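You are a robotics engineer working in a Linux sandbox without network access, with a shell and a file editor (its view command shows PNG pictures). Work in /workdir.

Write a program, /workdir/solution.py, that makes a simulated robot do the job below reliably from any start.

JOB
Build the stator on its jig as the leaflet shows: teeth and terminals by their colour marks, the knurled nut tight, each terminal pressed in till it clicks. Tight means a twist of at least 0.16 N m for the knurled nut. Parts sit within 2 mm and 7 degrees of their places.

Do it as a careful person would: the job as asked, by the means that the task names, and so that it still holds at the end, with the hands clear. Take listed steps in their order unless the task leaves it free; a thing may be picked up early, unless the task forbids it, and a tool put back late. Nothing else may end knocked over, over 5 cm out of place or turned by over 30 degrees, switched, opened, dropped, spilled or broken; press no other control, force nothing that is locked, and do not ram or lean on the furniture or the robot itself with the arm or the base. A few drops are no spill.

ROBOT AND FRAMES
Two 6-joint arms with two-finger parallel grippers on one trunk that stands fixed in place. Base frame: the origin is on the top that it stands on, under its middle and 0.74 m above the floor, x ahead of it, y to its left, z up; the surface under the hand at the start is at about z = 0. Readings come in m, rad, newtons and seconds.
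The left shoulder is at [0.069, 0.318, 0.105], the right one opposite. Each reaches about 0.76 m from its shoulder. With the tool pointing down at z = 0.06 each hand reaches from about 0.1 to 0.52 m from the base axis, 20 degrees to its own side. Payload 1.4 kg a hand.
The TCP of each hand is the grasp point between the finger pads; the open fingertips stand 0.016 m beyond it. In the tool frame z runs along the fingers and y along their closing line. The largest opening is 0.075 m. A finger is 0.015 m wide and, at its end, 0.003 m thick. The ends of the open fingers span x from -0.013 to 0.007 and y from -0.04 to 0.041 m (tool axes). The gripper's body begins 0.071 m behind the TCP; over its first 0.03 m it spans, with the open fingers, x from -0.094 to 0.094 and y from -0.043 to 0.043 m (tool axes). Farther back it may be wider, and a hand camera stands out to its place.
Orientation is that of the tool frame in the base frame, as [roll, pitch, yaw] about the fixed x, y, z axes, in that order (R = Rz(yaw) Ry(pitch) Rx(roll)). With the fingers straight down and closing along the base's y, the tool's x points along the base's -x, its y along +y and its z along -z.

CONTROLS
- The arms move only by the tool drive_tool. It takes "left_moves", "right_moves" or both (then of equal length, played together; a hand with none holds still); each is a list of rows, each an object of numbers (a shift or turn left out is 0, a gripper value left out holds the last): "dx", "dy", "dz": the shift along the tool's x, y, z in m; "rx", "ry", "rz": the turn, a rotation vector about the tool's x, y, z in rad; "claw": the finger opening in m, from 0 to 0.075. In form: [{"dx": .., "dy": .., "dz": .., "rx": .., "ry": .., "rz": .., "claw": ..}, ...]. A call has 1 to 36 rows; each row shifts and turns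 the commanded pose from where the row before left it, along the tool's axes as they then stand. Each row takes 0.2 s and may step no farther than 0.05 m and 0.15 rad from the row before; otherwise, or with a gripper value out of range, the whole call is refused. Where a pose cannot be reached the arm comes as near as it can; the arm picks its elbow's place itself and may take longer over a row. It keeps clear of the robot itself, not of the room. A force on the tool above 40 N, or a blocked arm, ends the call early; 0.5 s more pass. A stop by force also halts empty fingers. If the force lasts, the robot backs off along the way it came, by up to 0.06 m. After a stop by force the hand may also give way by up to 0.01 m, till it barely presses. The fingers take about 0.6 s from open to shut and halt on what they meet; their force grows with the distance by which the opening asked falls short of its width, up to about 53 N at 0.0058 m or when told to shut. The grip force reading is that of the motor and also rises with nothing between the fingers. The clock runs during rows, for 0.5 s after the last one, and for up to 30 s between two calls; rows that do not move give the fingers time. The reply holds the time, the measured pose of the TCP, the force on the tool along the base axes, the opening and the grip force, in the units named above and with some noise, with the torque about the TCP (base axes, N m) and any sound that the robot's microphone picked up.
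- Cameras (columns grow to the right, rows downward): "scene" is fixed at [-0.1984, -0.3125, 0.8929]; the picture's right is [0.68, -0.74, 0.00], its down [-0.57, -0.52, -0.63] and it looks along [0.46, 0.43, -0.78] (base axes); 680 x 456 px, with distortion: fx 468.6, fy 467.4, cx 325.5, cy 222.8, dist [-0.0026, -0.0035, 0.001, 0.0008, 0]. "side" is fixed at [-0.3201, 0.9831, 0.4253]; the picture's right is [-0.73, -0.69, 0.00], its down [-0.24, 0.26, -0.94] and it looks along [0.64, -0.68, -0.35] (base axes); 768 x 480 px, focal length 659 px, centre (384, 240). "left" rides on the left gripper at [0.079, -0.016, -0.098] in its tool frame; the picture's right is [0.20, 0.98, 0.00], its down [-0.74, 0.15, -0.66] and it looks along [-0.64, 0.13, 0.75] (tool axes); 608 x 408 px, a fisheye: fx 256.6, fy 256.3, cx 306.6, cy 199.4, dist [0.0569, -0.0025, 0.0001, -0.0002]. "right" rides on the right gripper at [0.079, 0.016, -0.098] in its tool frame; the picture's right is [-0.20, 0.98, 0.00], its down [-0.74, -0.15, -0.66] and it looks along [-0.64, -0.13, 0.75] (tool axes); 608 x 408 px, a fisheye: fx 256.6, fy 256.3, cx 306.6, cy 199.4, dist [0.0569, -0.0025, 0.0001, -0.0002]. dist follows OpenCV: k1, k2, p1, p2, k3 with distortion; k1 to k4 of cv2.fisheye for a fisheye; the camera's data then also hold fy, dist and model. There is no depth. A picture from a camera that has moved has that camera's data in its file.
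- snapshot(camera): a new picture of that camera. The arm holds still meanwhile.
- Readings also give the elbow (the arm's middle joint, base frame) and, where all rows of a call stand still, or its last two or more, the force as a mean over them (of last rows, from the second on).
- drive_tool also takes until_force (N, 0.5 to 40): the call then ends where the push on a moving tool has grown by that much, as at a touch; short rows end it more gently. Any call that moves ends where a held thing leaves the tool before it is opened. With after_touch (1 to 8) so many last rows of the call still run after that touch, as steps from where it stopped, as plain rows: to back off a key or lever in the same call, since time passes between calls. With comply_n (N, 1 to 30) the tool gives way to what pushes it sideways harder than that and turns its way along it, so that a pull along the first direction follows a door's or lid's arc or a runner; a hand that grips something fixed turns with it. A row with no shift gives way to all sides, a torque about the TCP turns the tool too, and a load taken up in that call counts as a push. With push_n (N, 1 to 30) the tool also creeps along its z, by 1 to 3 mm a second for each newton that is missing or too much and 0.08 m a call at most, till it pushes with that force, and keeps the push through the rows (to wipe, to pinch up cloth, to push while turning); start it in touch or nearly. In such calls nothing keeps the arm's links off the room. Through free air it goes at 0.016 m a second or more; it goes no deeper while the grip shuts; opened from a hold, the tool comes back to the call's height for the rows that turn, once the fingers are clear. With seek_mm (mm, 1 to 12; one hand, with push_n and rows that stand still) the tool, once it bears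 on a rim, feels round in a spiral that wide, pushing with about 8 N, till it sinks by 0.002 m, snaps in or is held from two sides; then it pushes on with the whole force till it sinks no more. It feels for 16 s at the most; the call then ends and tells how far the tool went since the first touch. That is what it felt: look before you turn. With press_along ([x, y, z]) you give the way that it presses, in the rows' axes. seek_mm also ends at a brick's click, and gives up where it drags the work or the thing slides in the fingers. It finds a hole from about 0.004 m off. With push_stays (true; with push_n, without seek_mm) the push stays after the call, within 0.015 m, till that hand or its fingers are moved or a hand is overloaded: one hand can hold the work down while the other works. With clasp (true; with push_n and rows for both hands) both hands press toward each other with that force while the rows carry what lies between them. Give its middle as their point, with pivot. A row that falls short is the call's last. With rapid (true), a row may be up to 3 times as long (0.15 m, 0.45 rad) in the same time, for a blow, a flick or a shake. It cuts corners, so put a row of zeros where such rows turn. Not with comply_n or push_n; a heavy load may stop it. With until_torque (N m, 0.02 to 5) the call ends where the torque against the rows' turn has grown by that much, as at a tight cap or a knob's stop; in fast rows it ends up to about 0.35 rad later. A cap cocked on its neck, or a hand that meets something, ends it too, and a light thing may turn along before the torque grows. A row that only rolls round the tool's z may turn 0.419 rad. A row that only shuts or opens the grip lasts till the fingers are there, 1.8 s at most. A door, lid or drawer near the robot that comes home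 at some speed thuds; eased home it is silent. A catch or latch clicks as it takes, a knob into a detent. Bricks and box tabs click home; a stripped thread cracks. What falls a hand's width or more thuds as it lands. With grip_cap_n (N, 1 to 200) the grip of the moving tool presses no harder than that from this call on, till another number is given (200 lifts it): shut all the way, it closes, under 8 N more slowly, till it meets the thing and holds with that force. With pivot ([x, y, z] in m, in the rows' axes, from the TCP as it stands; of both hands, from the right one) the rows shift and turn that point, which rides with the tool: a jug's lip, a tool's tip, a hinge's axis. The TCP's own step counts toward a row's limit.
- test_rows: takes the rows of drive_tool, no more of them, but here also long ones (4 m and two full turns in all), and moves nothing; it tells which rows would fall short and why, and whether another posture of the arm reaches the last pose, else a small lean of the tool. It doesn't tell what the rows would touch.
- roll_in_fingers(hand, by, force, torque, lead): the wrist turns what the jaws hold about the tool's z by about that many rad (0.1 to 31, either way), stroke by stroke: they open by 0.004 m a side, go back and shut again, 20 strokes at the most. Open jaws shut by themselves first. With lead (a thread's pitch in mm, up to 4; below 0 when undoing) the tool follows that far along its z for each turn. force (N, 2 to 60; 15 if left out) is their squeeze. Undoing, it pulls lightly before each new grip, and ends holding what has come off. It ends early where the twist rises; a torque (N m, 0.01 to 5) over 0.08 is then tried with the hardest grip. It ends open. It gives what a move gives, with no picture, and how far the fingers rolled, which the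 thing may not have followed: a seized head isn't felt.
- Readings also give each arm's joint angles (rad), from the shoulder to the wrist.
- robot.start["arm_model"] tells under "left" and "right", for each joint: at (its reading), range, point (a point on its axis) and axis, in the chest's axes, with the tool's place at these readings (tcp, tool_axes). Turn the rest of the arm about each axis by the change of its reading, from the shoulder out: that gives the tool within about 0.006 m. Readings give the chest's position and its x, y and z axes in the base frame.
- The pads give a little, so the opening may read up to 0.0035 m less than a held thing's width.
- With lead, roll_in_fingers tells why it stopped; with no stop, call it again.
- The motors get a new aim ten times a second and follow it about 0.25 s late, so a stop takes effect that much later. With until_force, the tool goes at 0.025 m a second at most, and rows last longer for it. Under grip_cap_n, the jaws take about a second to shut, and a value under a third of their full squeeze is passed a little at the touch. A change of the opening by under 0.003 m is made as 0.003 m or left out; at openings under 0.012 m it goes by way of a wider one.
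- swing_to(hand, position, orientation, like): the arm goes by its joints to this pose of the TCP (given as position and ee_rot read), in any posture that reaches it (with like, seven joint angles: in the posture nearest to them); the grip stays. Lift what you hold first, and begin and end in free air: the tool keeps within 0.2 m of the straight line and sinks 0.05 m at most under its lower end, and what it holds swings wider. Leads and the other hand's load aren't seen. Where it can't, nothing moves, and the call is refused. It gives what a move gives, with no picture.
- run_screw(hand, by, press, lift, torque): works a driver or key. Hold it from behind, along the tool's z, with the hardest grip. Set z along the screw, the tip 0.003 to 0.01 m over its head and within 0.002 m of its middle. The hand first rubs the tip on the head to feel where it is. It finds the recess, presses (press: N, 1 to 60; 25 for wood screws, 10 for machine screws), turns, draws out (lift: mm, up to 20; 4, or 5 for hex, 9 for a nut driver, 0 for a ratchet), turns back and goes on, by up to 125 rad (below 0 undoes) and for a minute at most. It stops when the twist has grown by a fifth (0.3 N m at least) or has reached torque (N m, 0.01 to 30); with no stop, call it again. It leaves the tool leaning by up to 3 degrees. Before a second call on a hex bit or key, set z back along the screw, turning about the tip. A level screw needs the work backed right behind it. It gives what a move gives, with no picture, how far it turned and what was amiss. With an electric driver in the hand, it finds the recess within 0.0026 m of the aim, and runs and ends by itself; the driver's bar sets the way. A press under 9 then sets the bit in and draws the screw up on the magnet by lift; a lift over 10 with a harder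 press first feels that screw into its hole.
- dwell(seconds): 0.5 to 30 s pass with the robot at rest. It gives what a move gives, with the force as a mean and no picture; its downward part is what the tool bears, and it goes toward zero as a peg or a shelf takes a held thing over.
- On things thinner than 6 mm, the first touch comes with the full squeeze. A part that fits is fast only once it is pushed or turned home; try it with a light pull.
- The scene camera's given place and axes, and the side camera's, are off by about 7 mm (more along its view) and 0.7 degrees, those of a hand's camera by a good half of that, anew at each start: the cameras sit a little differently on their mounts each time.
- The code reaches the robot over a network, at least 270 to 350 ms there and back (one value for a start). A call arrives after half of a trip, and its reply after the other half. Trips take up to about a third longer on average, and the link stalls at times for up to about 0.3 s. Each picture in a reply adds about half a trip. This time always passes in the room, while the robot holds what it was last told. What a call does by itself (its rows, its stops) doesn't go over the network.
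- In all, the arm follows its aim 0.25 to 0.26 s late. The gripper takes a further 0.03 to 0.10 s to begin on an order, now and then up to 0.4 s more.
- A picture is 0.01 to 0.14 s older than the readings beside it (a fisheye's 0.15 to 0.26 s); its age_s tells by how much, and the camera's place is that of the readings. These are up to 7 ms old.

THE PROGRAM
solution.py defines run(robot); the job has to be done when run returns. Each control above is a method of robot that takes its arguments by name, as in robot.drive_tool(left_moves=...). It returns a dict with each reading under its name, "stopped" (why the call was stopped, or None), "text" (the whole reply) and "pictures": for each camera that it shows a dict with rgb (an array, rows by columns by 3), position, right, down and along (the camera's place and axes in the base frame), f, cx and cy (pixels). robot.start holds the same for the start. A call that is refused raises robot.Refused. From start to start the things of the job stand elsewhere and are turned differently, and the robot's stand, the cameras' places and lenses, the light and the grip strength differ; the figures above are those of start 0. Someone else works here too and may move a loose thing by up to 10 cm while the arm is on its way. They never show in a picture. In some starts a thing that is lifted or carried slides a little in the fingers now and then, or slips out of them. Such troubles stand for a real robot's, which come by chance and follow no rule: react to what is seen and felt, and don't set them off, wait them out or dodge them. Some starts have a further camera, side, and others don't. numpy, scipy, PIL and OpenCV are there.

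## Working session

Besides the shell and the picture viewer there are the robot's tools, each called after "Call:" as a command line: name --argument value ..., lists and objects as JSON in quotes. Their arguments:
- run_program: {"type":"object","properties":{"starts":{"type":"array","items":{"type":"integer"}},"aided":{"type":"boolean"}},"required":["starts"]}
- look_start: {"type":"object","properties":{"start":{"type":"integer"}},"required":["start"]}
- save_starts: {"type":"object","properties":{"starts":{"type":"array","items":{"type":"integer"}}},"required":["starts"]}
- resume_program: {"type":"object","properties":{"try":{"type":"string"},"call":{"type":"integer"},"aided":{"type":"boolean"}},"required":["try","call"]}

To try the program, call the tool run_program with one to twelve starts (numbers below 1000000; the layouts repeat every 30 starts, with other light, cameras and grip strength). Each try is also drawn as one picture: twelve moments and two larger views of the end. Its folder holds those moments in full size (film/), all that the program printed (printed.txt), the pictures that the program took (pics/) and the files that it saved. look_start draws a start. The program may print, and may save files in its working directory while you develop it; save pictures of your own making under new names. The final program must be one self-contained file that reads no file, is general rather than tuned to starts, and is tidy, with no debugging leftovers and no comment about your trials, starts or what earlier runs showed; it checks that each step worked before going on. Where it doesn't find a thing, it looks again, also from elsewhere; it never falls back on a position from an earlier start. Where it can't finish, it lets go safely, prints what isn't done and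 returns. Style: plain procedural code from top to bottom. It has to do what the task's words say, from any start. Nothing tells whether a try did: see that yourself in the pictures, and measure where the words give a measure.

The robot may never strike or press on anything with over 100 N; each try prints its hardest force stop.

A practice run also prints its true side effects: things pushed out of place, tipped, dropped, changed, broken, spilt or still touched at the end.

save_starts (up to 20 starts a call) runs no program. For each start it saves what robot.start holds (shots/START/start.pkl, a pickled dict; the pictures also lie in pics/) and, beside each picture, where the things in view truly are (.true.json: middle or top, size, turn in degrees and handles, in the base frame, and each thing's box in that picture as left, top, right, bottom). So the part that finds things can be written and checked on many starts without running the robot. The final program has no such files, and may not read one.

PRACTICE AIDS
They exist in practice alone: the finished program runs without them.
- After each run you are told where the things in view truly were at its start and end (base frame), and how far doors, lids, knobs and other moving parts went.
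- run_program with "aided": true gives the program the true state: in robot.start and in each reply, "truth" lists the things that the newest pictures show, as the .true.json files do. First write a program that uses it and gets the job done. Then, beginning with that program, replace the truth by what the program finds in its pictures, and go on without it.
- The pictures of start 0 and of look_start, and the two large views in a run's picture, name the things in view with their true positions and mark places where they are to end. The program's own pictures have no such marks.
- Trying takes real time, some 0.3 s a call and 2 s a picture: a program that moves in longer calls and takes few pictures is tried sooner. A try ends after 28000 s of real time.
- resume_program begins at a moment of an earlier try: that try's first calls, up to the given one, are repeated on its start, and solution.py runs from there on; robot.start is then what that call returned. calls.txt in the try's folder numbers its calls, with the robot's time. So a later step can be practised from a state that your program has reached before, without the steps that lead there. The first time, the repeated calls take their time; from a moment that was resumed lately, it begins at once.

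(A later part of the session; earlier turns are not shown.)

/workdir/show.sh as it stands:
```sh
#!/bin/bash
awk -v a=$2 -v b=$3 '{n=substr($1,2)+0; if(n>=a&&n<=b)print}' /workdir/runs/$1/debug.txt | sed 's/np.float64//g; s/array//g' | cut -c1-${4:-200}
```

```bash
cd /workdir && cat src/j_building.py src/l_job.py
```

```text
# ---------------------------------------------------------------- building in

BOARD_PLACE = shift(z=0.0767)
NUT_SEAT = shift(z=0.0153)    # on the board
PITCH, THREAD = 1.25 * MM, 7.5 * MM
BESIDE_SOCKET = shift(-0.03, 0, 0.02)


def in_hand(hand, view):
    return [(ARM[hand]['holds']['model'], view['tool'] @ ARM[hand]['grip'])] if ARM[hand]['holds'] else []


def locate(hand, view, goal):
    """A goal as this picture shows it, going by the jig's marks."""
    seen, support = fit(MARK_SPOTS, JIG['pose'], [view], [0.002, 0.002, 0.002, 0.006, 0.006, 0.008], goal, built_in() + in_hand(hand, view))
    dbg('locate', support, mm(inv(goal) @ seen @ inv(JIG['pose']) @ goal))
    return seen @ inv(JIG['pose']) @ goal if support > 0.15 else goal


def work_in(robot, hand, goal, rim, lean, aside):
    """Bring the held thing down to its goal: leaning, so that one edge dips in first, then sideways, and then upright.
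    rim: the height at which it meets its counterpart. aside: where it begins. Gives how high it stays above the goal."""
    def height():
        return (inv(goal) @ held(hand))[2, 3]

    grip, lean = ARM[hand]['grip'], twist([0, 0, 0, -lean[1], lean[0], 0])
    home_in(robot, hand, goal @ shift(*aside, rim + 0.005) @ lean @ inv(grip), speed=0.03, point=grip[:3, 3])
    for along in (0.0, 0.004, 0.008):
        carry(robot, hand, goal @ shift(*aside - along * unit(aside), rim - 0.0035) @ lean, speed=0.015, touching=True)
        dbg('   rim', mm(inv(goal @ shift(z=rim)) @ held(hand)), ARM[hand]['reply'][hand + '_ft_force'])
        if height() < rim - 0.0018:
            break
    else:
        return rim
    for z in np.linspace(rim, -0.0035, 2 + int(rim / 0.012))[1:]:
        carry(robot, hand, goal @ shift(z=z), speed=0.02, touching=True)
        dbg('   at', round(z * 1e3, 1), mm(inv(goal) @ held(hand)), ARM[hand]['reply'][hand + '_ft_force'])
        if height() > max(z + 0.006, 0.003):
            break
    return height()


def fit_tooth(robot, hand, goal):
    beside = [(inv(goal) @ pose)[1, 3] for _, pose in built_in() if norm(pose[:3, 3] - goal[:3, 3]) < 0.025]
    for attempt in range(6):
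        view = look(robot, hand)
        if not regard_load(hand, view, 0.5) and not attempt:
            return False
        seen = locate(hand, view, goal)
        if not attempt:
            carry(robot, hand, seen @ shift(0.02, 0, 0.015), seen @ shift(0.004, 0, 0.015), speed=0.04)
        toward = np.array([1.0, (-1 if sum(beside) > 0.01 else 1) * (-1) ** (attempt // 2) * (0.5 if len(beside) > 1 else 0.85)])
        if work_in(robot, hand, seen, 0.0086, 0.06 * toward, -toward * MM) < 0.0035:
            return True
        carry(robot, hand, shift(z=0.005) @ held(hand), seen @ shift(0.002, 0, 0.015), speed=0.03)
    return False


def fit_round(robot, hand, goal, rim, lean, aside, find=locate, seated=0.0035):
    """Slide a round part into or over its counterpart; aside is below 0 for one that goes inside."""
    for attempt in range(6):
        view = look(robot, hand)
        regard_load(hand, view)
        seen = find(hand, view, goal)
        if not attempt:
            home_in(robot, hand, seen @ shift(z=rim + 0.018) @ inv(ARM[hand]['grip']), 2 * MM, point=ARM[hand]['grip'][:3, 3])
            view = look(robot, hand)
            regard_load(hand, view)
            seen = find(hand, view, goal)
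        toward = (rz(attempt * 2.4) @ inv(goal) @ foot(hand))[:2, 3]
        if work_in(robot, hand, seen, rim, -lean * unit(toward), -aside * unit(toward)) < seated:
            return True
        carry(robot, hand, shift(z=0.005) @ held(hand), seen @ shift(z=rim + 0.008), speed=0.03)
    return False


def part_named(name):
    return next(t for t in THINGS if t['name'] == name)


def fit_sleeve(robot, hand, goal):
    return fit_round(robot, hand, goal, 0.0396, 0.025, 1 * MM)


def fit_mandrel(robot, hand, goal):
    return fit_round(robot, hand, goal, 0.0396, 0.035, -1 * MM)


def fit_board(robot, hand, goal):
    return fit_round(robot, hand, goal, 0.013, 0.04, 0.5 * MM)


def regard_board(hand, view, unsure_height=0.0003):
    """Measure the board against the jig's marks. Gives its place and its pose as this picture shows them."""
    board, home = part_named('board'), JIG['pose'] @ BOARD_PLACE
    place = locate(hand, view, home)
    turned = place @ inv(home) @ board['pose'] @ rz(around(72))
    guess = turned[(agreement(board['model'], turned, [view])[0] + 0.03 * np.eye(72)[0]).argmax()]
    others = [(model, place @ inv(home) @ pose) for model, pose in built_in(board)] + in_hand(hand, view)
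    seen, support = fit(board['model'], guess, [view], [0.0015, 0.0015, unsure_height, 0.001, 0.001, 0.04], guess, others)
    dbg('board', support, mm(inv(place) @ seen), truths())
    if support < 0.15:
        return place, place @ inv(home) @ board['pose']
    moved = home @ twist(untwist(inv(place) @ seen) * [1, 1, 0, 0, 0, 1]) @ inv(board['pose'])
    for thing in THINGS:
        if thing['fitted'] and thing['kind'] in ('board', 'nut', 'terminal'):
            thing['pose'] = moved @ thing['pose']
    return place, seen


def locate_on_board(hand, view, goal):
    """A goal on the stud or in a socket, as this picture shows the board."""
    board = regard_board(hand, view, 0.002)[1]
    return shift(*(board @ spot_on_board(ARM[hand]['holds']) - goal)[:3, 3]) @ goal


def spot_on_board(thing):
    return NUT_SEAT @ shift(z=THREAD) if thing['kind'] == 'nut' else SOCKETS[thing['colour']] @ shift(z=0.0035)


def fit_nut(robot, hand, goal):
    return fit_round(robot, hand, goal, 0.0065, 0.04, 0.5 * MM, locate_on_board)


def press_home(robot, hand, seat):
    """Lower the held terminal till it meets something, and press it till it clicks. False if it doesn't."""
    def height():
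        return (inv(seat) @ held(hand))[2, 3]

    grip = ARM[hand]['grip']
    home_in(robot, hand, seat @ shift(z=0.017) @ inv(grip), speed=0.03, point=grip[:3, 3])
    SOUNDS.clear()
    for z in np.arange(0.011, -0.012, -0.003):
        carry(robot, hand, seat @ shift(z=z), speed=0.02, touching=True)
        dbg('   at', z, mm(inv(seat) @ held(hand)), ARM[hand]['reply'][hand + '_ft_force'], SOUNDS[-1])
        if height() > z + 0.006:
            break
    for push in (5, 10, 15, 20, 25):
        if not any('snap' in sound for sound in SOUNDS):
            carry(robot, hand, seat @ shift(z=height() - 2 * MM), speed=0.02, touching=True, push=push)
            dbg('   press', push, mm(inv(seat) @ held(hand)), ARM[hand]['reply'][hand + '_ft_force'], SOUNDS[-1])
    carry(robot, hand, seat @ shift(z=height()), speed=0.02, touching=True)
    return any('snap' in sound for sound in SOUNDS)


def fit_terminal(robot, hand, goal):
    """The held terminal is looked at beside its socket, which has the same colour."""
    for aside in np.array([[0, 0], [1, 0], [-1, 0], [0, 0.8], [0, -0.8]]) * 1.8 * MM:
        view = look(robot, hand)
        regard_load(hand, view, 0.0)
        seen = locate_on_board(hand, view, goal)
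        carry(robot, hand, seen @ BESIDE_SOCKET, seen @ shift(z=0.02), speed=0.04)
        seen = locate_on_board(hand, look(robot, hand), goal) @ shift(*aside)
        dbg('over socket', truths((ARM[hand]['holds']['name'], 'board')))
        if press_home(robot, hand, seen):
            return True
        carry(robot, hand, seen @ shift(z=0.02), seen @ BESIDE_SOCKET, speed=0.03)
    return False


def looks_seated(hand, view, thing):
    """Whether a picture shows a built-in part in its place, or shows too little of that place to tell."""
    if thing['kind'] in ('board', 'nut', 'terminal'):
        seen = regard_board(hand, view)[1] @ inv(part_named('board')['pose']) @ thing['pose']
    else:
        seen = locate(hand, view, thing['pose'])
    others = [(model, seen @ inv(thing['pose']) @ pose) for model, pose in built_in(thing)]
    pose, support = fit(thing['model'], seen, [view], [0.001, 0.001, 0.002, 0.02, 0.02, 0.02], seen, others)
    (share,), (shown,) = agreement(thing['model'], pose[None], [view])
    off = untwist(inv(seen) @ pose)
    dbg('SITS', thing['name'], support, share, shown, mm(inv(seen) @ pose), truth_near(thing))
    return shown < 60 or (support > 0.15 and share > 0.25 and norm(off[:3]) < 0.0045 and norm(off[3:5]) < 0.08)


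def sits_well(robot, hand, thing):
    """Look whether a part that has just been let go stands in its place; in doubt, again from higher up."""
    if looks_seated(hand, look(robot, hand), thing):
        return True
    rise(robot, hand)
    return looks_seated(hand, look(robot, hand), thing)




# ---------------------------------------------------------------- the job

TROUBLES = (Mishap, ValueError, IndexError)
ORDER = ('red tooth', 'yellow tooth', 'blue tooth', 'sleeve', 'mandrel', 'board', 'nut', 'blue terminal', 'yellow terminal', 'red terminal')


def loose(name):
    return [t for t in THINGS if t['name'] == name and not t['fitted']]


def goals_for(thing):
    """The poses in which a thing may end, the way from them to where building in begins, and the step that does it."""
    jig, board, kind = JIG['pose'], part_named('board')['pose'], thing['kind']
    if kind == 'tooth':
        pockets = jig @ rz(POCKET_ANGLES[MARK_COLOURS == thing['colour']]) @ shift(0.039, 0, 0.0154)
        return [goal for goal in pockets if all(norm(pose - goal) > 0.01 for _, pose in built_in())], shift(0.025, 0, 0.025), fit_tooth
    if kind == 'sleeve':
        return jig @ rz(np.pi / 2 + around(2)) @ shift(z=0.024), shift(z=0.064), fit_sleeve
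    if kind == 'mandrel':
        return jig @ rz(around(12)) @ shift(z=0.024), shift(z=0.064), fit_mandrel
    if kind == 'board':
        return [jig @ BOARD_PLACE], shift(z=0.042), fit_board
    if kind == 'nut':
        return board @ spot_on_board(thing) @ rz(around(12)), shift(z=0.025), fit_nut
    return board @ spot_on_board(thing) @ rz(around(24)), BESIDE_SOCKET, fit_terminal


def next_step(robot, name):
    """Find out what is needed about the loose things of this name, and plan the next carry."""
    if any(t['pose'] is None and t['near'] is not None for t in THINGS) or all(t['pose'] is None for t in loose(name)):
        search(robot)
    things = [t for t in loose(name) if t['pose'] is not None]
    if not things:
        raise Mishap(f'no {name} is to be seen')
    if not any(is_upright(t['pose']) for t in things):
        for thing in things:
            if not thing['sure']:
                study(robot, thing)
    step = plan(things, *goals_for(things[0])[:2])
    if step is None:
        dbg('NO PLAN', name, [middle(t).round(3) for t in things])
        for thing in things:
            lose(thing)
        raise Mishap(f'there is no way to take a {name}')
    return step


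def bring(robot, name):
    """Build in one thing of this name; or carry it to where it can be taken better, or another out of its way."""
    step = next_step(robot, name)
    hand, thing, goal = step['hand'], step['thing'], step['target']
    dbg('PLAN', hand, thing['name'], middle(thing).round(3), 'up' if is_upright(thing['pose']) else 'lying', int(step['grip'][1]), round(step['cost'], 1), mm(step['skew']) if step['skew'][1, 1] < 0.999 else '', 'FINAL' if step['final'] else goal[:3, 3].round(3))
    pick(robot, step)
    if not step['final']:
        put_down(robot, hand, goal)
        return
    _, lead_in, build_in = goals_for(thing)
    go_to(robot, hand, goal @ lead_in @ inv(ARM[hand]['grip']))
    if not build_in(robot, hand, goal):
        raise Mishap(f"the {name} doesn't go in")
    let_go(robot, hand)
    if thing['kind'] in ('nut', 'terminal'):
        goal = part_named('board')['pose'] @ spot_on_board(thing)
    thing.update(pose=goal, fitted=True, turned=0.0)
    if not sits_well(robot, hand, thing):
        lose(thing)
        raise Mishap(f"the {name} doesn't sit in its place")
    checkpoint('fitted ' + name)


def free_hands(robot):
    """After a mishap: lift the hands, and set down what they hold."""
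    for hand, arm in ARM.items():
        if arm['holds'] and arm['holds']['fitted']:
            release_nut(robot, hand)
        if here(hand)[2, 3] < OVER_ALL:
            rise(robot, hand)
        if arm['holds']:
            set_aside(robot, hand)


def not_done():
    """The steps that are still open, in their order."""
    nut = part_named('nut')
    steps = [name for name in ORDER for _ in loose(name)]
    if not (nut['fitted'] and nut['tight']):
        steps.insert(sum(name in ORDER[:7] for name in steps), 'tightening')
    return steps + ['setting the board true'] * (not part_named('board')['trued'])


def build(robot):
    """Work through the leaflet's steps, planning anew after each mishap."""
    upset, setbacks = False, 0
    while (steps := not_done()) and setbacks < 14:
        try:
            if upset:
                free_hands(robot)
            if steps[0] in ORDER:
                bring(robot, steps[0])
            elif steps[0] == 'tightening':
                tighten_nut(robot)
                align_board(robot, 1.5 * MM)
            else:
                part_named('board')['trued'] = align_board(robot, 1.0 * MM)
            upset = False
        except TROUBLES as trouble:
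            print(trouble)
            dbg('MISHAP', trouble if isinstance(trouble, Mishap) else __import__('traceback').format_exc())
            upset = True
        setbacks = 0 if len(not_done()) < len(steps) else setbacks + 1


def stand_back(robot):
    """Leave nothing in the hands, and take them clear of the work."""
    for _ in range(2):
        try:
            free_hands(robot)
            break
        except TROUBLES as trouble:
            print(trouble)
    for hand, arm in ARM.items():
        if arm['holds']:
            let_go(robot, hand)
        park(robot, hand)


def run(robot):
    if not survey(robot):
        print('The jig is not to be seen; nothing has been built.')
        return
    build(robot)
    stand_back(robot)
    print(f"Not done: {', '.join(not_done())}." if not_done() else 'The stator is built.')
```

```bash
cd /workdir && cat src/k_nut.py dev/spy.py dev/main.py dev/showlog.py dev/edit.py
```

```text
# ---------------------------------------------------------------- tightening the nut

STROKE = 1.7    # how far the hand turns to either side
NUT_OPENING = 0.04
NUT_HOLD = pinch(shift(z=0.0204)[None], [8], 0.0105, 0.0292)[0]['tool']


def round_nut(hand, seat, angle):
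    """The tool's pose at the nut, turned clockwise by this angle from its middle position."""
    return shift(*seat[:3, 3]) @ rz(np.arctan2(*(inv(foot(hand)) @ seat)[[1, 0], 3]) - angle) @ NUT_HOLD


def board_error():
    """How far the board lies from its place, and how far it is turned."""
    off = untwist(inv(JIG['pose'] @ BOARD_PLACE) @ part_named('board')['pose'])
    return norm(off[:2]), off[5]


def swivel(robot, hand, angle, **options):
    """Turn the hand about the nut to this angle."""
    arm = ARM[hand]
    angles = np.linspace(arm['swivel'], angle, 2 + int(abs(angle - arm['swivel']) / 0.12))[1:]
    arm['swivel'] = angle
    return drive(robot, hand, joints_for(hand, round_nut(hand, arm['seat'], angles)), **options)


def hover_over_nut(robot, hand, angle):
    """Bring the open hand over the nut and measure the board."""
    go_to(robot, hand, shift(z=HOVER) @ round_nut(hand, part_named('board')['pose'] @ NUT_SEAT, angle), NUT_OPENING)
    ARM[hand].update(seat=regard_board(hand, look(robot, hand), 0.001)[1] @ NUT_SEAT, swivel=angle)


def grip_nut(robot, hand, angle):
    """Take the nut with the hand at this angle. Gives how high it stands over its seat."""
    arm, nut = ARM[hand], part_named('nut')
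    if angle == arm['swivel']:
        glide(robot, hand, round_nut(hand, arm['seat'], angle), speed=0.04)
    else:
        swivel(robot, hand, angle)
    view = look(robot, hand)
    seat = regard_board(hand, view)[1] @ NUT_SEAT
    over = inv(part_named('board')['pose'] @ NUT_SEAT) @ nut['pose']
    seen, support = fit(nut['model'], seat @ shift(z=over[2, 3]), [view], [0.0005, 0.0005, 0.002, 0, 0, 0])
    dbg('nut', support, mm(inv(seat) @ seen))
    if support < 0.15 and nut['turned'] < 2 * np.pi:
        lose(nut)
        raise Mishap('the nut is not on its stud')
    height = (inv(seat) @ seen)[2, 3]
    nut['pose'], arm['seat'] = part_named('board')['pose'] @ NUT_SEAT @ shift(z=height), seen @ shift(z=-height)
    home_in(robot, hand, round_nut(hand, arm['seat'], angle), 1.2 * MM)
    set_opening(robot, hand, 0.0)
    arm.update(holds=nut, grip=inv(here(hand)) @ arm['seat'] @ shift(z=height))
    return height


def release_nut(robot, hand):
    drive(robot, hand, ARM[hand]['aim'][None], touching=True)
    drive(robot, hand, ARM[hand]['joints'][None], touching=True)
    ARM[hand]['holds'] = None
    set_opening(robot, hand, NUT_OPENING)


def turned_since(angle):
    """How far the board has gone clockwise since it had this turn."""
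    return np.angle(np.exp(1j * (angle - board_error()[1])))


def run_down(robot, hand):
    """Screw the nut down to just short of its seat, and take it anew. A push keeps the loose mandrel from turning along."""
    nut, before = part_named('nut'), board_error()[1]
    for _ in range(24):
        height = grip_nut(robot, hand, -STROKE)
        to_go = max(THREAD / PITCH * 2 * np.pi - 0.4 - nut['turned'], (height - 1.5 * MM) / PITCH * 2 * np.pi)
        if to_go < 0.01 or (turned_since(before) > 0.15 and height < 1.5 * MM):
            return
        before, stroke = board_error()[1], min(to_go, 2 * STROKE)
        swivel(robot, hand, stroke - STROKE, touching=True, push=15.0)
        nut['turned'] += stroke
        release_nut(robot, hand)
    raise Mishap("the nut doesn't run down")


def draw_up(robot, hand):
    """Turn the gripped nut on under a firm push, till the mandrel's friction on the jig has given way and the board has followed
    for a good while. That takes 0.0085 N m for each newton that the mandrel bears. False if the stroke ends first."""
    arm, before = ARM[hand], board_error()[1]
    for angle in np.linspace(-STROKE, STROKE, 4)[1:]:
        reply = swivel(robot, hand, angle, touching=True, push=31.0)
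        regard_board(hand, look(robot, hand))
        dbg('   draw', angle, reply[hand + '_ft_force'], reply[hand + '_moment'][2], mm(inv(round_nut(hand, arm['seat'], angle)) @ here(hand)))
        tight = 0.8 < turned_since(before) % (2 * np.pi) < 4.0 and reply[hand + '_ft_force'][2] > 18
        if tight:
            break
    slid = min(0.0, (here(hand) - round_nut(hand, arm['seat'], angle))[2, 3] + 0.005)    # the pads slide down the nut under the push
    arm['seat'] = shift(z=slid) @ arm['seat']
    arm['aim'] = joints_for(hand, round_nut(hand, arm['seat'], angle))
    return tight


def board_is_true(within):
    """Whether no socket of the board is farther than this from its place."""
    aside, turned = board_error()
    return aside + 0.035 * abs(turned) < within


def true_board(robot, hand):
    """With the tight nut in the fingers, turn and shift the board to its place, easing the mandrel's weight off the jig. Then let go."""
    arm = ARM[hand]
    drive(robot, hand, arm['aim'][None], touching=True)
    swivel(robot, hand, np.clip(arm['swivel'] + board_error()[1], -STROKE, STROKE), touching=True)
    for _ in range(6):
        place, seen = regard_board(hand, look(robot, hand))
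        if board_is_true(0.7 * MM) or abs(board_error()[1]) > 0.15:
            break
        off = untwist(inv(seen) @ place) * [1, 1, 0, 0, 0, 1]
        glide(robot, hand, seen @ twist(off) @ inv(seen) @ tool_pose(hand, arm['aim']), speed=0.02, touching=True, push=-2.0)
    release_nut(robot, hand)
    rise(robot, hand)


def nut_hand():
    return 'left' if JIG['pose'][1, 3] > 0 else 'right'


def tighten_nut(robot):
    hand, nut = nut_hand(), part_named('nut')
    hover_over_nut(robot, hand, -STROKE)
    run_down(robot, hand)
    checkpoint('run down')
    nut['tight'] = draw_up(robot, hand)
    if not nut['tight']:
        raise Mishap('the nut is not tight yet')
    true_board(robot, hand)
    checkpoint('tight')


def align_board(robot, within):
    """Look at the board from over the nut, the fingers between the terminals, and set it true by the nut till it is."""
    hand = nut_hand()
    for attempt in range(5):
        if attempt:
            grip_nut(robot, hand, ARM[hand]['swivel'])
            true_board(robot, hand)
        angles = np.linspace(-1.0, 1.0, 21) - board_error()[1] / 2
        postures = joints_for(hand, round_nut(hand, part_named('board')['pose'] @ NUT_SEAT, angles))
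        terminals = [t for t in THINGS if t['fitted'] and t['kind'] == 'terminal']
        gaps = clearance(hand, postures, NUT_OPENING, terminals).clip(max=0.004) - 0.001 * np.abs(angles - angles[10])
        hover_over_nut(robot, hand, angles[np.nanargmax(gaps)])
        dbg('ALIGN', board_error(), np.nanmax(gaps))
        if board_is_true(within + 0.15 * MM * attempt):
            return True
    return False


import pickle, time, os, json
np.set_printoptions(precision=4, suppress=True, linewidth=200)
_LOG=open('debug.txt','w',buffering=1)
def dbg(*a):
    print(f'[{SPY.n}]',*[round(float(x),3) if isinstance(x,(float,np.floating)) else x for x in a],file=_LOG)
def mm(T):
    v=untwist(T); return f"({' '.join(f'{x*1e3:.1f}' for x in v[:3])} | {' '.join(f'{x:.1f}' for x in np.degrees(v[3:]))})"
class Spy:
    def __init__(s,robot):
        global SPY; SPY=s
        s.r=robot; s.start=robot.start; s.Refused=robot.Refused; s.n=0; s.log=[]; s.servo=[]; s.last=robot.start; s.loud=False; s.truth=None
    def __getattr__(s,name):
        def call(**k):
            r=getattr(s.r,name)(**k); s.n+=1
            if name=='snapshot':
                h=k['camera']; s.log.append(dict(h=h,pic=r['pictures'][h],truth=r.get('truth'),r=s.last,name='',n=s.n,state=state())); s.truth=r.get('truth')
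            else:
                if 't' in r: s.last=r
                extra={a:b for a,b in r.items() if not a.startswith(('left_','right_','chest')) and 'joints allow' not in a and a not in ('t','text','pictures','truth','stops so far') and b is not None}
                if extra or s.loud:
                    h=k.get('hand') or ('left' if 'left_moves' in k else 'right')
                    dbg('  call',name,h,{a:b for a,b in k.items() if 'moves' not in a},'t',r.get('t'),'F',r.get(h+'_ft_force'),'w',r.get(h+'_grip_width'),extra)
            return r
        return call
def state():
    return dict(n=SPY.n,t=SPY.last.get('t'),ERROR={h:e.copy() for h,e in ERROR.items()},WHITE=dict(WHITE),LENS=dict(LENS),jig=JIG['pose'],
        things=[{k:v for k,v in t.items() if k!='model'} for t in THINGS],leaflet=LEAFLET['pose'],
        arm={h:dict(a,reply=None,holds=None if a['holds'] is None else [t is a['holds'] for t in THINGS].index(True)) for h,a in ARM.items()})
def restore(S):
    ERROR.update(S['ERROR']); WHITE.update(S['WHITE']); LENS.update(S['LENS']); JIG['pose']=S['jig']; LEAFLET['pose']=S['leaflet']
    if not THINGS: list_things()
    for t,u in zip(THINGS,S['things']): t.update(u)
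    FIXTURES[:]=robot_fixtures()+[JIG,LEAFLET]; CRUISE['height']=OVER_TEETH
    for h,a in S['arm'].items(): ARM[h].update(a,holds=None if a['holds'] is None else THINGS[a['holds']])
def checkpoint(name):
    pickle.dump(state(),open(f'ck_{SPY.n}.pkl','wb')); dbg('== checkpoint',name,'t',SPY.last.get('t'))
def resumed():
    """state of the run that is being resumed, if any: the checkpoint whose arm postures match"""
    import glob
    if SPY.start.get('t',9)<1: return False
    r=SPY.r.dwell(seconds=0.5); best=(9,None,None)
    for f in sorted(glob.glob('/workdir/runs/*/ck_*.pkl')):
        S=pickle.load(open(f,'rb'))
        d=sum(np.abs(read_joints(r,h)-S['arm'][h]['joints']).sum() for h in SIDE)+0.01*abs(S.get('t',r['t']-5)-r['t'])
        if d<best[0]: best=(d,f,S)
    S=best[2]; restore(S); SPY.n=S['n']+1; SPY.last=r; dbg('resumed',best[:2])
    for h in SIDE:
        ARM[h].setdefault('sent',ARM[h]['aim']); ARM[h].setdefault('adrift',False); note(r,h)
    return True
def save_log(): pickle.dump(SPY.log,open('log.pkl','wb')); pickle.dump(SPY.servo,open('servo.pkl','wb'))
def truths(names=('nut','board','mandrel')):
    T=SPY.truth or []
    T=T['things'] if isinstance(T,dict) else T
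    return ' '.join(f"{t['name'].split()[-1 if 'terminal' not in t['name'] else 0]}{t['centre']}{t['yaw']:.0f}/{t['tilt']}" for t in T if any(n in t['name'] for n in names))
def truth_near(thing):
    T=SPY.truth or []
    T=T['things'] if isinstance(T,dict) else T
    T=[t for t in T if all(w in t['name'] for w in thing['name'].split())]
    if not T or thing['pose'] is None: return ''
    t=min(T,key=lambda t:norm(np.array(t['centre'])-middle(thing)))
    return f"T{t['centre']}{t['yaw']:.0f}/{t['tilt']}".replace(' ','')
def run(robot):
    robot=Spy(robot)
    try:
        if not resumed():
            survey(robot); checkpoint('survey')
            dbg('missing',[t['name'] for t in THINGS if t['pose'] is None])
        build(robot)
        stand_back(robot)
        print('not done',not_done())
    except Exception:
        import traceback; dbg(traceback.format_exc())
    finally:
        dbg('END t',SPY.last.get('t')); save_log()
exec(open('/workdir/dev/lib.py').read())
exec(open('/workdir/dev/spy.py').read().replace("open('debug.txt','w',buffering=1)","sys.stdout"))
class SPY: n=0; last={}
def load_log(run):
    import glob
    run=glob.glob('/workdir/runs/'+run+'*')[0] if not run.startswith('/') else run
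    return {e['n']:e for e in pickle.load(open(run+'/log.pkl','rb'))}
def view_of(e):
    restore(e['state']); h=e['h']; v=make_view(h,e['pic'],read_joints(e['r'],h),e['r'][h+'_grip_width']); ARM[h]['joints']=v['joints']; return v
def overlay(v,scale=1.0,items=None):
    im=cv2.resize(np.clip(v['image'][...,::-1],0,255).astype(np.uint8),None,fx=scale,fy=scale,interpolation=cv2.INTER_CUBIC)
    h=v['hand']
    if items is None:
        items=[(t['model'],v['tool']@ARM[h]['grip'] if t is ARM[h]['holds'] else t['pose']) for t in THINGS if t['pose'] is not None]
    for model,pose in items:
        P=outline(model,(inv(pose)@v['camera'])[:3,3])[0]
        for p in pixels(v,apply(pose,P)):
            x,y=np.round((p+0.5)*scale-0.5).astype(int)
            if 0<=x<im.shape[1] and 0<=y<im.shape[0]: im[y,x]=(0,255,0)
    return im
def sheet(ims,cols,name='v/a.png'):
    while len(ims)%cols: ims.append(ims[0]*0)
    cv2.imwrite(name,np.vstack([np.hstack(ims[i:i+cols]) for i in range(0,len(ims),cols)]))
def sub(f,a,b,c=1):
    f=f if '/' in f else __import__('glob').glob('/workdir/src/'+f+'_*.py')[0]
    s=open(f).read(); assert a in s,(f,a); open(f,'w').write(s.replace(a,b,c))
def between(f,a,b,new):
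    f=f if '/' in f else __import__('glob').glob('/workdir/src/'+f+'_*.py')[0]
    s=open(f).read(); i=s.index(a); j=s.index(b,i) if b else len(s); open(f,'w').write(s[:i]+new+s[j:])
```

```bash
cd /workdir && grep -nE "MISHAP|PLAN|search|NO PLAN" runs/038_start50/debug.txt | cut -c1-170 | tail -50
```

```text
148:[182] MISHAP the red tooth isn't where it was seen
154:[192] search [('red tooth', array([ 0.159, -0.106,  0.008]), np.float64(0.72))]
161:[196] PLAN left red tooth [ 0.157 -0.105  0.014] lying 141 3.8  [0.13  0.554 0.   ]
166:[200] MISHAP the red tooth isn't where it was seen
172:[210] search [('red tooth', array([ 0.159, -0.105,  0.01 ]), np.float64(0.71))]
179:[214] PLAN left red tooth [ 0.158 -0.106  0.013] lying 137 4.0  [0.175 0.595 0.009]
198:[237] PLAN left red tooth [0.158 0.57  0.013] lying 141 2.5  [0.13  0.554 0.   ]
218:[261] PLAN left red tooth [0.132 0.551 0.037] up 2 1.3  FINAL
239:[283] PLAN left yellow tooth [0.057 0.056 0.031] up 6 1.0  FINAL
259:[304] PLAN left yellow tooth [0.112 0.098 0.03 ] up 1 1.1  FINAL
280:[326] PLAN left yellow tooth [0.449 0.029 0.03 ] up 8 1.4  FINAL
302:[349] PLAN left yellow tooth [0.113 0.167 0.031] up 5 1.7  FINAL
323:[371] PLAN left blue tooth [0.347 0.288 0.03 ] up 7 1.2  FINAL
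344:[393] PLAN left blue tooth [0.168 0.159 0.03 ] up 2 1.3  FINAL
366:[416] PLAN left blue tooth [ 0.131 -0.002  0.031] up 7 1.3  FINAL
386:[437] PLAN left blue tooth [0.443 0.355 0.03 ] up 2 1.4  FINAL
408:[460] PLAN left sleeve [0.299 0.547 0.015] up 11 1.1  FINAL
435:[486] PLAN left mandrel [0.42  0.227 0.041] up 92 1.1  FINAL
464:[514] PLAN right board [ 0.524 -0.176  0.007] up 94 2.2  [ 0.34  -0.286  0.   ]
483:[536] PLAN right board [ 0.339 -0.288  0.013] up 12 1.1  FINAL
508:[559] PLAN right nut [ 0.429 -0.295  0.01 ] up 30 2.1  [ 0.19  -0.001  0.   ]
528:[579] PLAN left nut [ 0.189 -0.001  0.011] up 8 1.0  FINAL
633:[720] PLAN right blue terminal [ 0.128 -0.324  0.006] lying 14 5.7 (0.0 3.8 0.7 | 20.0 0.0 0.0) [ 0.185 -0.093  0.006]
645:[729] MISHAP the fingers don't get round the blue terminal
646:[730] PLAN right blue terminal [ 0.123 -0.322  0.008] lying 9 7.7 (0.0 -5.5 1.5 | -30.0 0.0 0.0) [ 0.2   -0.033  0.006]
657:[738] MISHAP the fingers don't get round the blue terminal
665:[744] PLAN right blue terminal [ 0.127 -0.319  0.009] lying 5 7.5 (0.6 4.8 1.1 | 26.0 0.0 -15.0) [ 0.2   -0.033  0.006]
676:[754] MISHAP the fingers don't get round the blue terminal
677:[755] PLAN right blue terminal [ 0.123 -0.32   0.008] lying 18 7.7 (0.0 -5.5 1.5 | -30.0 0.0 0.0) [0.326 0.023 0.006]
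686:[763] MISHAP the fingers don't get round the blue terminal
687:[764] PLAN right blue terminal [ 0.125 -0.314  0.01 ] lying 7 7.8 (0.0 5.5 1.5 | 30.0 0.0 0.0) [ 0.2   -0.033  0.006]
697:[773] MISHAP the fingers don't get round the blue terminal
698:[774] PLAN right blue terminal [ 0.124 -0.319  0.013] lying 16 7.7 (0.0 -5.5 1.5 | -30.0 0.0 0.0) [ 0.179 -0.136  0.006]
707:[782] MISHAP the fingers don't get round the blue terminal
708:[783] PLAN right blue terminal [ 0.124 -0.318  0.01 ] lying 10 8.2 (0.6 4.8 1.1 | 26.0 0.0 -15.0) [ 0.2   -0.033  0.006]
717:[791] MISHAP the fingers don't get round the blue terminal
718:[792] PLAN right blue terminal [ 0.123 -0.322  0.013] lying 3 8.0 (0.0 5.5 1.5 | 30.0 0.0 0.0) [ 0.185 -0.093  0.006]
730:[803] MISHAP the fingers don't get round the blue terminal
731:[804] PLAN right blue terminal [ 0.125 -0.318  0.013] lying 19 8.3 (0.6 -4.8 1.1 | -26.0 0.0 15.0) [0.326 0.023 0.006]
740:[812] MISHAP the fingers don't get round the blue terminal
741:[813] PLAN right blue terminal [ 0.126 -0.315  0.011] lying 13 8.5 (-0.6 -4.8 1.1 | -26.0 0.0 -15.0) [ 0.185 -0.093  0.006]
751:[822] MISHAP the fingers don't get round the blue terminal
752:[823] PLAN right blue terminal [ 0.124 -0.32   0.009] lying 6 9.0 (0.6 4.8 1.1 | 26.0 0.0 -15.0) [ 0.2   -0.033  0.006]
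761:[831] MISHAP the fingers don't get round the blue terminal
762:[832] PLAN right blue terminal [ 0.123 -0.32   0.01 ] lying 16 9.2 (0.0 -5.5 1.5 | -30.0 0.0 0.0) [ 0.179 -0.136  0.006]
771:[840] MISHAP the fingers don't get round the blue terminal
772:[841] PLAN right blue terminal [ 0.124 -0.318  0.01 ] lying 4 9.3 (0.0 5.5 1.5 | 30.0 0.0 0.0) [ 0.2   -0.033  0.006]
782:[850] MISHAP the fingers don't get round the blue terminal
783:[851] PLAN right blue terminal [ 0.123 -0.319  0.009] lying 8 9.3 (0.0 5.5 1.5 | 30.0 0.0 0.0) [ 0.2   -0.033  0.006]
792:[859] MISHAP the fingers don't get round the blue terminal
```

```bash
cd /workdir && ./show.sh 038_start50 712 760 220; cat sl.py
```

```text
[712] locate 0.626 (0.5 0.3 1.0 | 0.0 -0.0 0.1)
[712] board 0.601 (0.5 0.2 0.3 | 0.0 0.0 0.3) mandrel[0.291, 0.125, 0.065]86/0 board[0.291, 0.126, 0.084]-89/0 nut[0.291, 0.125, 0.102]-42/0
[714] locate 0.646 (-0.1 -0.2 1.2 | 0.0 0.0 -0.1)
[714] board 0.597 (0.4 0.1 0.4 | 0.0 0.0 0.4) mandrel[0.291, 0.126, 0.065]86/0 board[0.291, 0.126, 0.084]-89/0 nut[0.291, 0.125, 0.102]-42/0
[718] == checkpoint tight t 1428.2
[719]    travel left 0.8 (0.0 0.2 -0.0 | -0.3 0.1 -0.2) [ 5. -3. 11. -5.  9. 14.]
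[720] locate 0.793 (-0.2 -0.6 1.0 | 0.0 0.0 -0.1)
[720] board 0.618 (0.5 0.9 0.0 | 0.0 0.0 0.7) mandrel[0.291, 0.126, 0.065]86/0 board[0.291, 0.126, 0.084]-89/0 nut[0.291, 0.126, 0.102]-42/0
[720] ALIGN ((0.0010117231902062624), (0.01137953446603219)) 0.004
[720] PLAN right blue terminal [ 0.128 -0.324  0.006] lying 14 5.7 (0.0 3.8 0.7 | 20.0 0.0 0.0) [ 0.185 -0.093  0.006]
[721]    travel left 0.8 (1.7 3.2 -1.4 | 0.3 -0.3 0.2) [-12. -15.  18.  -5.  -1.  -6.]
[722]   call test_rows right {} t None F None w None {'every row is in reach': ''}
[723]    travel right 1.0 (-0.2 -2.0 0.1 | 0.7 0.2 0.3) [-9.  6. -1.  0.  8. -9.]
[724] rivals [0.63 0.55] [0.98 0.96]
[724] inspect blue terminal 0.626 0.979 (-1.7 4.4 1.1 | -0.2 0.0 -0.0) 
[725]    home [-0.1  0.5  0.4]
[726]    home [ 0.5 -0.1  1.6]
[727] down 0.0 [ 0.0005 -0.0004  0.0093] [-0.7, -4.2, 15.7]
[729] rivals [0.52 0.46] [0.98 0.97]
[729] inspect blue terminal 0.524 0.978 (-0.3 0.1 -0.4 | -0.7 0.0 -0.0) 
[729] grip off (-3.3 2.4 9.7 | 0.2 -0.7 -0.3)
[729] MISHAP the fingers don't get round the blue terminal
[730] PLAN right blue terminal [ 0.123 -0.322  0.008] lying 9 7.7 (0.0 -5.5 1.5 | -30.0 0.0 0.0) [ 0.2   -0.033  0.006]
[731]   call test_rows right {} t None F None w None {'every row is in reach': ''}
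[732]    travel right 1.0 (-0.9 0.3 0.1 | 0.0 0.1 -0.1) [-3. -3.  1.  2.  3. -5.]
[733] rivals [0.57 0.51] [0.95 0.94]
[733] inspect blue terminal 0.573 0.947 (-3.1 -1.0 3.2 | 0.3 0.0 0.0) 
[734]    home [-0.2 -0.5 -0.4]
[735]    home [-0.8 -0.  -0.1]
[736] down 0.0 [-0.0013 -0.0002  0.0076] [1.1, -0.6, 8.5]
[738] rivals [0.48 0.43] [0.91 0.97]
[738] inspect blue terminal 0.481 0.908 (0.0 -0.1 0.1 | 0.1 0.1 -0.0) 
[738] grip off (2.9 -5.1 6.4 | 0.7 0.2 -0.6)
[738] MISHAP the fingers don't get round the blue terminal
[740]    travel right 0.5 (-1.0 2.2 -0.1 | -0.5 -0.3 -0.1) [-3.  1. -1. -2. -3. -5.]
[741]    travel left -2.0 (-0.6 -2.3 7.1 | 0.1 0.2 -0.3) [ 0.  3. -1. -4.  8.  5.]
[742] rivals [0.54 0.62] [0.52 0.54]
[742] inspect blue terminal 0.622 0.536 (1.8 -3.5 38.6 | -177.4 -0.0 0.3) 
[743]    travel left 0.7 (0.2 -0.3 0.3 | 0.4 -0.1 -0.1) [-1.  7. -7.  2.  1.  4.]
[744] rivals [0.59 0.54] [0.79 0.76]
[744] inspect blue terminal 0.595 0.794 (0.5 -0.6 3.2 | -0.4 -0.1 -0.0) 
[744] PLAN right blue terminal [ 0.127 -0.319  0.009] lying 5 7.5 (0.6 4.8 1.1 | 26.0 0.0 -15.0) [ 0.2   -0.033  0.006]
[745]    travel left -0.4 (4.5 1.9 1.4 | 0.3 -0.3 0.5) [-12. -14.  21. -11.  -9. -15.]
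[746]   call test_rows right {} t None F None w None {'every row is in reach': ''}
[747]    travel right 0.7 (-1.5 -1.7 1.5 | 0.6 -0.1 0.2) [-8.  7.  2. -5.  8. -7.]
[748] inspect blue terminal 0.569 0.964 (0.8 -4.2 2.3 | -1.0 0.0 0.0) 
[749]    home [1.2 0.8 0.1]
[750]    home [ 1.2 -0.2  2.1]
[751]    home [1.3 0.1 2. ]
[752] down 0.0 [ 0.001  -0.      0.0103] [0.7, -2.4, 14.9]
[754] inspect blue terminal 0.483 0.967 (-0.3 -0.1 0.5 | -0.2 -0.0 0.0) 
[754] grip off (-3.8 2.9 10.2 | 0.5 -0.5 0.0)
[754] MISHAP the fingers don't get round the blue terminal
[755] PLAN right blue terminal [ 0.123 -0.32   0.008] lying 18 7.7 (0.0 -5.5 1.5 | -30.0 0.0 0.0) [0.326 0.023 0.006]
[756]   call test_rows right {} t None F None w None {'every row is in reach': ''}
[757]    travel right 1.0 (0.9 2.6 0.1 | -0.1 0.2 0.0) [-12.  -2.   3.   3.   7. -10.]
[758] inspect blue terminal 0.504 0.949 (-2.0 1.2 -5.8 | -1.0 -0.1 0.0) 
[759]    home [ 0.9  0.5 -0.4]
[760]    home [ 0.5  0.1 -0. ]
# sl.py run n n n [-c crop] [-p plain]
exec(open('/workdir/dev/showlog.py').read())
a=[x for x in sys.argv[1:] if not x.startswith('-')]; L=load_log(a[0]); ims=[]
for n in a[1:]:
    v=view_of(L[int(n)]); it=[] if '-p' in sys.argv else None
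    im=overlay(v,2.0,it)[130:600,330:890] if '-c' in sys.argv else overlay(v,1.0,it)[:330]
    im=np.ascontiguousarray(im); cv2.putText(im,n,(5,15),0,0.5,(255,255,255)); ims.append(im)
sheet(ims,min(len(ims),2))
```

```bash
cd /workdir && export OMP_NUM_THREADS=1 OPENBLAS_NUM_THREADS=1; python3 sl.py 038_start50 724 729 742 744 748 754
```

```text
(no output)
```

View /workdir/v/a.png

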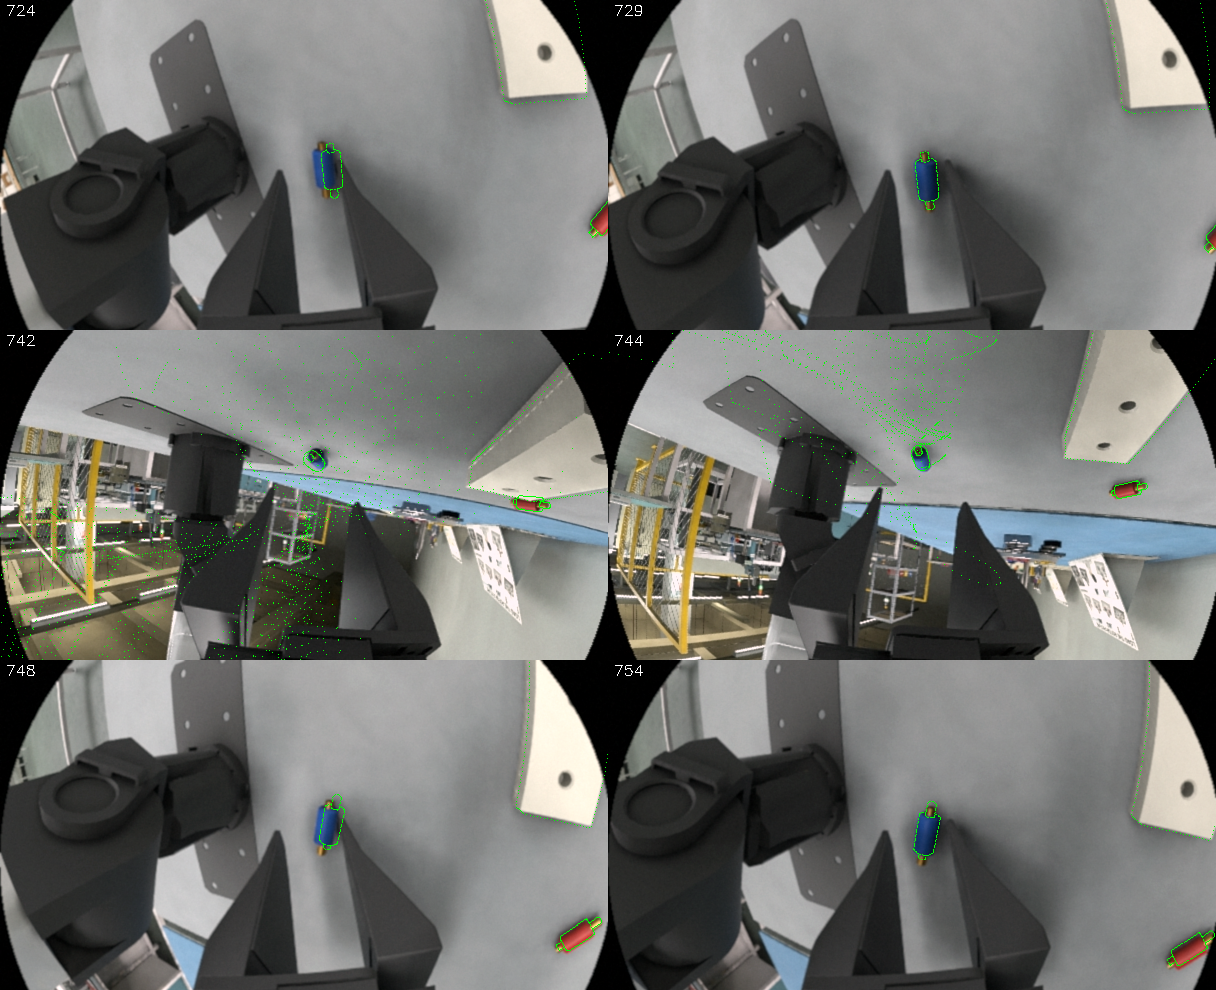

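```bash
cd /workdir && grep -lE "PLAN.*\|" runs/*/debug.txt; for f in $(grep -lE "PLAN.*\|" runs/0[0-3][0-7]*/debug.txt runs/038_start{36,39,46,47,55}/debug.txt); do echo == $f; grep -A14 -E "PLAN.*\|" $f | grep -E "PLAN|down|shut|grip off|MISHAP|load" | cut -c1-170 | head -24; done
```

```text
runs/034_start31/debug.txt
runs/034_start38/debug.txt
runs/038_start46/debug.txt
runs/038_start50/debug.txt
runs/038_start55/debug.txt
== runs/034_start31/debug.txt
[377] PLAN left blue tooth [0.109 0.36  0.03 ] up 43 5.7 (-0.3 -3.3 0.5 | -17.3 0.0 -10.0) [0.13  0.572 0.   ]
[384] grip off (1.1 -3.0 6.9 | 0.1 -0.0 1.0)
[385] shut 0.0 0.014 45.7
[387] PLAN left blue tooth [0.112 0.359 0.033] up 13 5.8 (-0.3 3.3 0.5 | 17.3 0.0 10.0) [0.13  0.572 0.   ]
[394] grip off (-0.1 2.0 -0.4 | 0.5 -0.3 -0.7)
[395] shut 0.012 0.013 59.3
[397] load 0 [0.5  0.52] [0.91 0.91] (-2.4 -1.9 0.4 | -0.2 2.2 -0.2)
[399] load 0 [0.53 0.56] [0.84 0.82] (1.5 -4.3 -0.7 | -3.4 -1.1 -0.1)
[402] down 0.0 [-0.0015  0.001   0.0103] [0.6, -1.2, 7.8]
== runs/034_start38/debug.txt
[768] PLAN left blue terminal [ 0.142 -0.297  0.007] lying 38 4.8 (0.1 1.7 0.1 | 8.7 0.0 -5.0) [0.284 0.51  0.006]
[773] MISHAP the left hand doesn't get to its place
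[774] PLAN left blue terminal [ 0.142 -0.297  0.007] lying 38 6.0 (0.1 1.7 0.1 | 8.7 0.0 -5.0) [0.284 0.51  0.006]
[777] MISHAP the left hand doesn't get to its place
[778] PLAN left blue terminal [ 0.142 -0.297  0.007] lying 37 7.2 (0.1 1.7 0.1 | 8.7 0.0 -5.0) [0.296 0.46  0.006]
[781] MISHAP the left hand doesn't get to its place
[782] PLAN right blue terminal [ 0.142 -0.297  0.007] lying 5 7.7 (-0.6 -2.8 0.4 | -15.0 0.0 -26.0) [ 0.326 -0.41   0.006]
[789] down 0.0 [-0.0005  0.0004  0.0065] [-0.3, -0.4, 7.5]
[791] grip off (-1.6 -3.6 7.1 | 0.3 0.6 -0.0)
[792] shut 0.009 0.012 50.9
[793] MISHAP the blue terminal has slipped out of the fingers
[809] PLAN left blue terminal [ 0.139 -0.295  0.011] lying 20 3.9 (0.1 -1.7 0.1 | -8.7 0.0 5.0) [0.296 0.441 0.006]
[814] down 0.0 [-0.0006  0.0005  0.0005] [0.5, -1.2, 0.8]
[815] down 0.003 [-0.     -0.0013  0.0006] [0.1, 1.4, -0.5]
[817] grip off (2.8 -2.0 -0.4 | 0.7 0.1 -0.1)
[818] shut 0.01 0.012 50.5
[820] load 1 [0.52 0.52] [0.63 0.83] (1.3 0.2 -0.3 | 0.8 1.4 -0.2)
[822] load 0 [0.62 0.64] [0.67 0.69] (-0.1 0.0 -0.2 | 0.1 0.1 -0.0)
[824] down 0.0 [ 0.0001 -0.0012  0.0058] [-2.0, 0.3, 7.0]
== runs/038_start46/debug.txt
[160] PLAN left red tooth [0.144 0.297 0.022] lying 58 7.6 (0.6 -4.8 1.1 | -26.0 0.0 15.0) [0.13  0.605 0.   ]
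[163] MISHAP the red tooth isn't where it was seen
[172] PLAN left red tooth [0.119 0.31  0.012] lying 48 4.7 (0.1 1.0 0.0 | 5.0 0.0 -8.7) [0.13  0.605 0.   ]
[175] MISHAP the red tooth isn't where it was seen
[209] PLAN right red tooth [0.138 0.302 0.03 ] up 22 8.8 (0.1 -1.7 0.1 | -8.7 0.0 5.0) [ 0.355 -0.175  0.   ]
[210] MISHAP the right arm would meet the robot on its way to the red tooth
[210] PLAN right red tooth [0.138 0.302 0.03 ] up 21 9.6 (0.1 -1.7 0.1 | -8.7 0.0 5.0) [ 0.145 -0.13   0.   ]
[211] MISHAP the right arm would meet the robot on its way to the red tooth
[211] PLAN right red tooth [0.138 0.302 0.03 ] up 23 10.4 (0.1 -1.7 0.1 | -8.7 0.0 5.0) [ 0.325 -0.28   0.   ]
[212] MISHAP the right arm would meet the robot on its way to the red tooth
[212] PLAN right red tooth [0.138 0.302 0.03 ] up 21 11.0 (0.1 -1.7 0.1 | -8.7 0.0 5.0) [ 0.145 -0.13   0.   ]
[213] MISHAP the right arm would meet the robot on its way to the red tooth
[213] PLAN right red tooth [0.138 0.302 0.03 ] up 35 11.6 (-0.6 4.8 1.1 | 26.0 0.0 15.0) [ 0.145 -0.13   0.   ]
[214] MISHAP the right arm would meet the robot on its way to the red tooth
[214] PLAN right red tooth [0.138 0.302 0.03 ] up 23 11.8 (0.1 -1.7 0.1 | -8.7 0.0 5.0) [ 0.325 -0.28   0.   ]
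[215] MISHAP the right arm would meet the robot on its way to the red tooth
[215] PLAN right red tooth [0.138 0.302 0.03 ] up 21 12.4 (0.1 -1.7 0.1 | -8.7 0.0 5.0) [ 0.145 -0.13   0.   ]
[216] MISHAP the right arm would meet the robot on its way to the red tooth
[216] PLAN right red tooth [0.138 0.302 0.03 ] up 35 12.8 (-0.6 4.8 1.1 | 26.0 0.0 15.0) [ 0.145 -0.13   0.   ]
[217] MISHAP the right arm would meet the robot on its way to the red tooth
[217] PLAN right red tooth [0.138 0.302 0.03 ] up 23 13.1 (0.1 -1.7 0.1 | -8.7 0.0 5.0) [ 0.325 -0.28   0.   ]
[218] MISHAP the right arm would meet the robot on its way to the red tooth
[218] PLAN right red tooth [0.138 0.302 0.03 ] up 21 13.7 (0.1 -1.7 0.1 | -8.7 0.0 5.0) [ 0.145 -0.13   0.   ]
[219] MISHAP the right arm would meet the robot on its way to the red tooth
== runs/038_start55/debug.txt
[414] PLAN right red tooth [ 0.052 -0.045  0.014] lying 125 7.1 (-0.0 -0.0 0.0 | -0.0 0.0 -20.0) [ 0.37  -0.018  0.009]
[415] MISHAP the right arm would meet the robot on its way to the red tooth
[416] PLAN right red tooth [ 0.052 -0.045  0.014] lying 124 7.9 (0.0 -3.8 0.7 | -20.0 0.0 0.0) [ 0.37  -0.018  0.009]
[417] MISHAP the right arm would meet the robot on its way to the red tooth
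[418] PLAN right red tooth [ 0.052 -0.045  0.014] lying 125 9.0 (-0.0 -0.0 0.0 | -0.0 0.0 -20.0) [ 0.37  -0.018  0.009]
[419] MISHAP the right arm would meet the robot on its way to the red tooth
[419] PLAN right red tooth [ 0.052 -0.045  0.014] lying 124 9.8 (0.0 -3.8 0.7 | -20.0 0.0 0.0) [ 0.37  -0.018  0.009]
[420] MISHAP the right arm would meet the robot on its way to the red tooth
[420] PLAN right red tooth [ 0.052 -0.045  0.014] lying 125 10.9 (-0.0 -0.0 0.0 | -0.0 0.0 -20.0) [ 0.37  -0.018  0.009]
[421] MISHAP the right arm would meet the robot on its way to the red tooth
[421] PLAN right red tooth [ 0.052 -0.045  0.014] lying 124 11.7 (0.0 -3.8 0.7 | -20.0 0.0 0.0) [ 0.37  -0.018  0.009]
[422] MISHAP the right arm would meet the robot on its way to the red tooth
```

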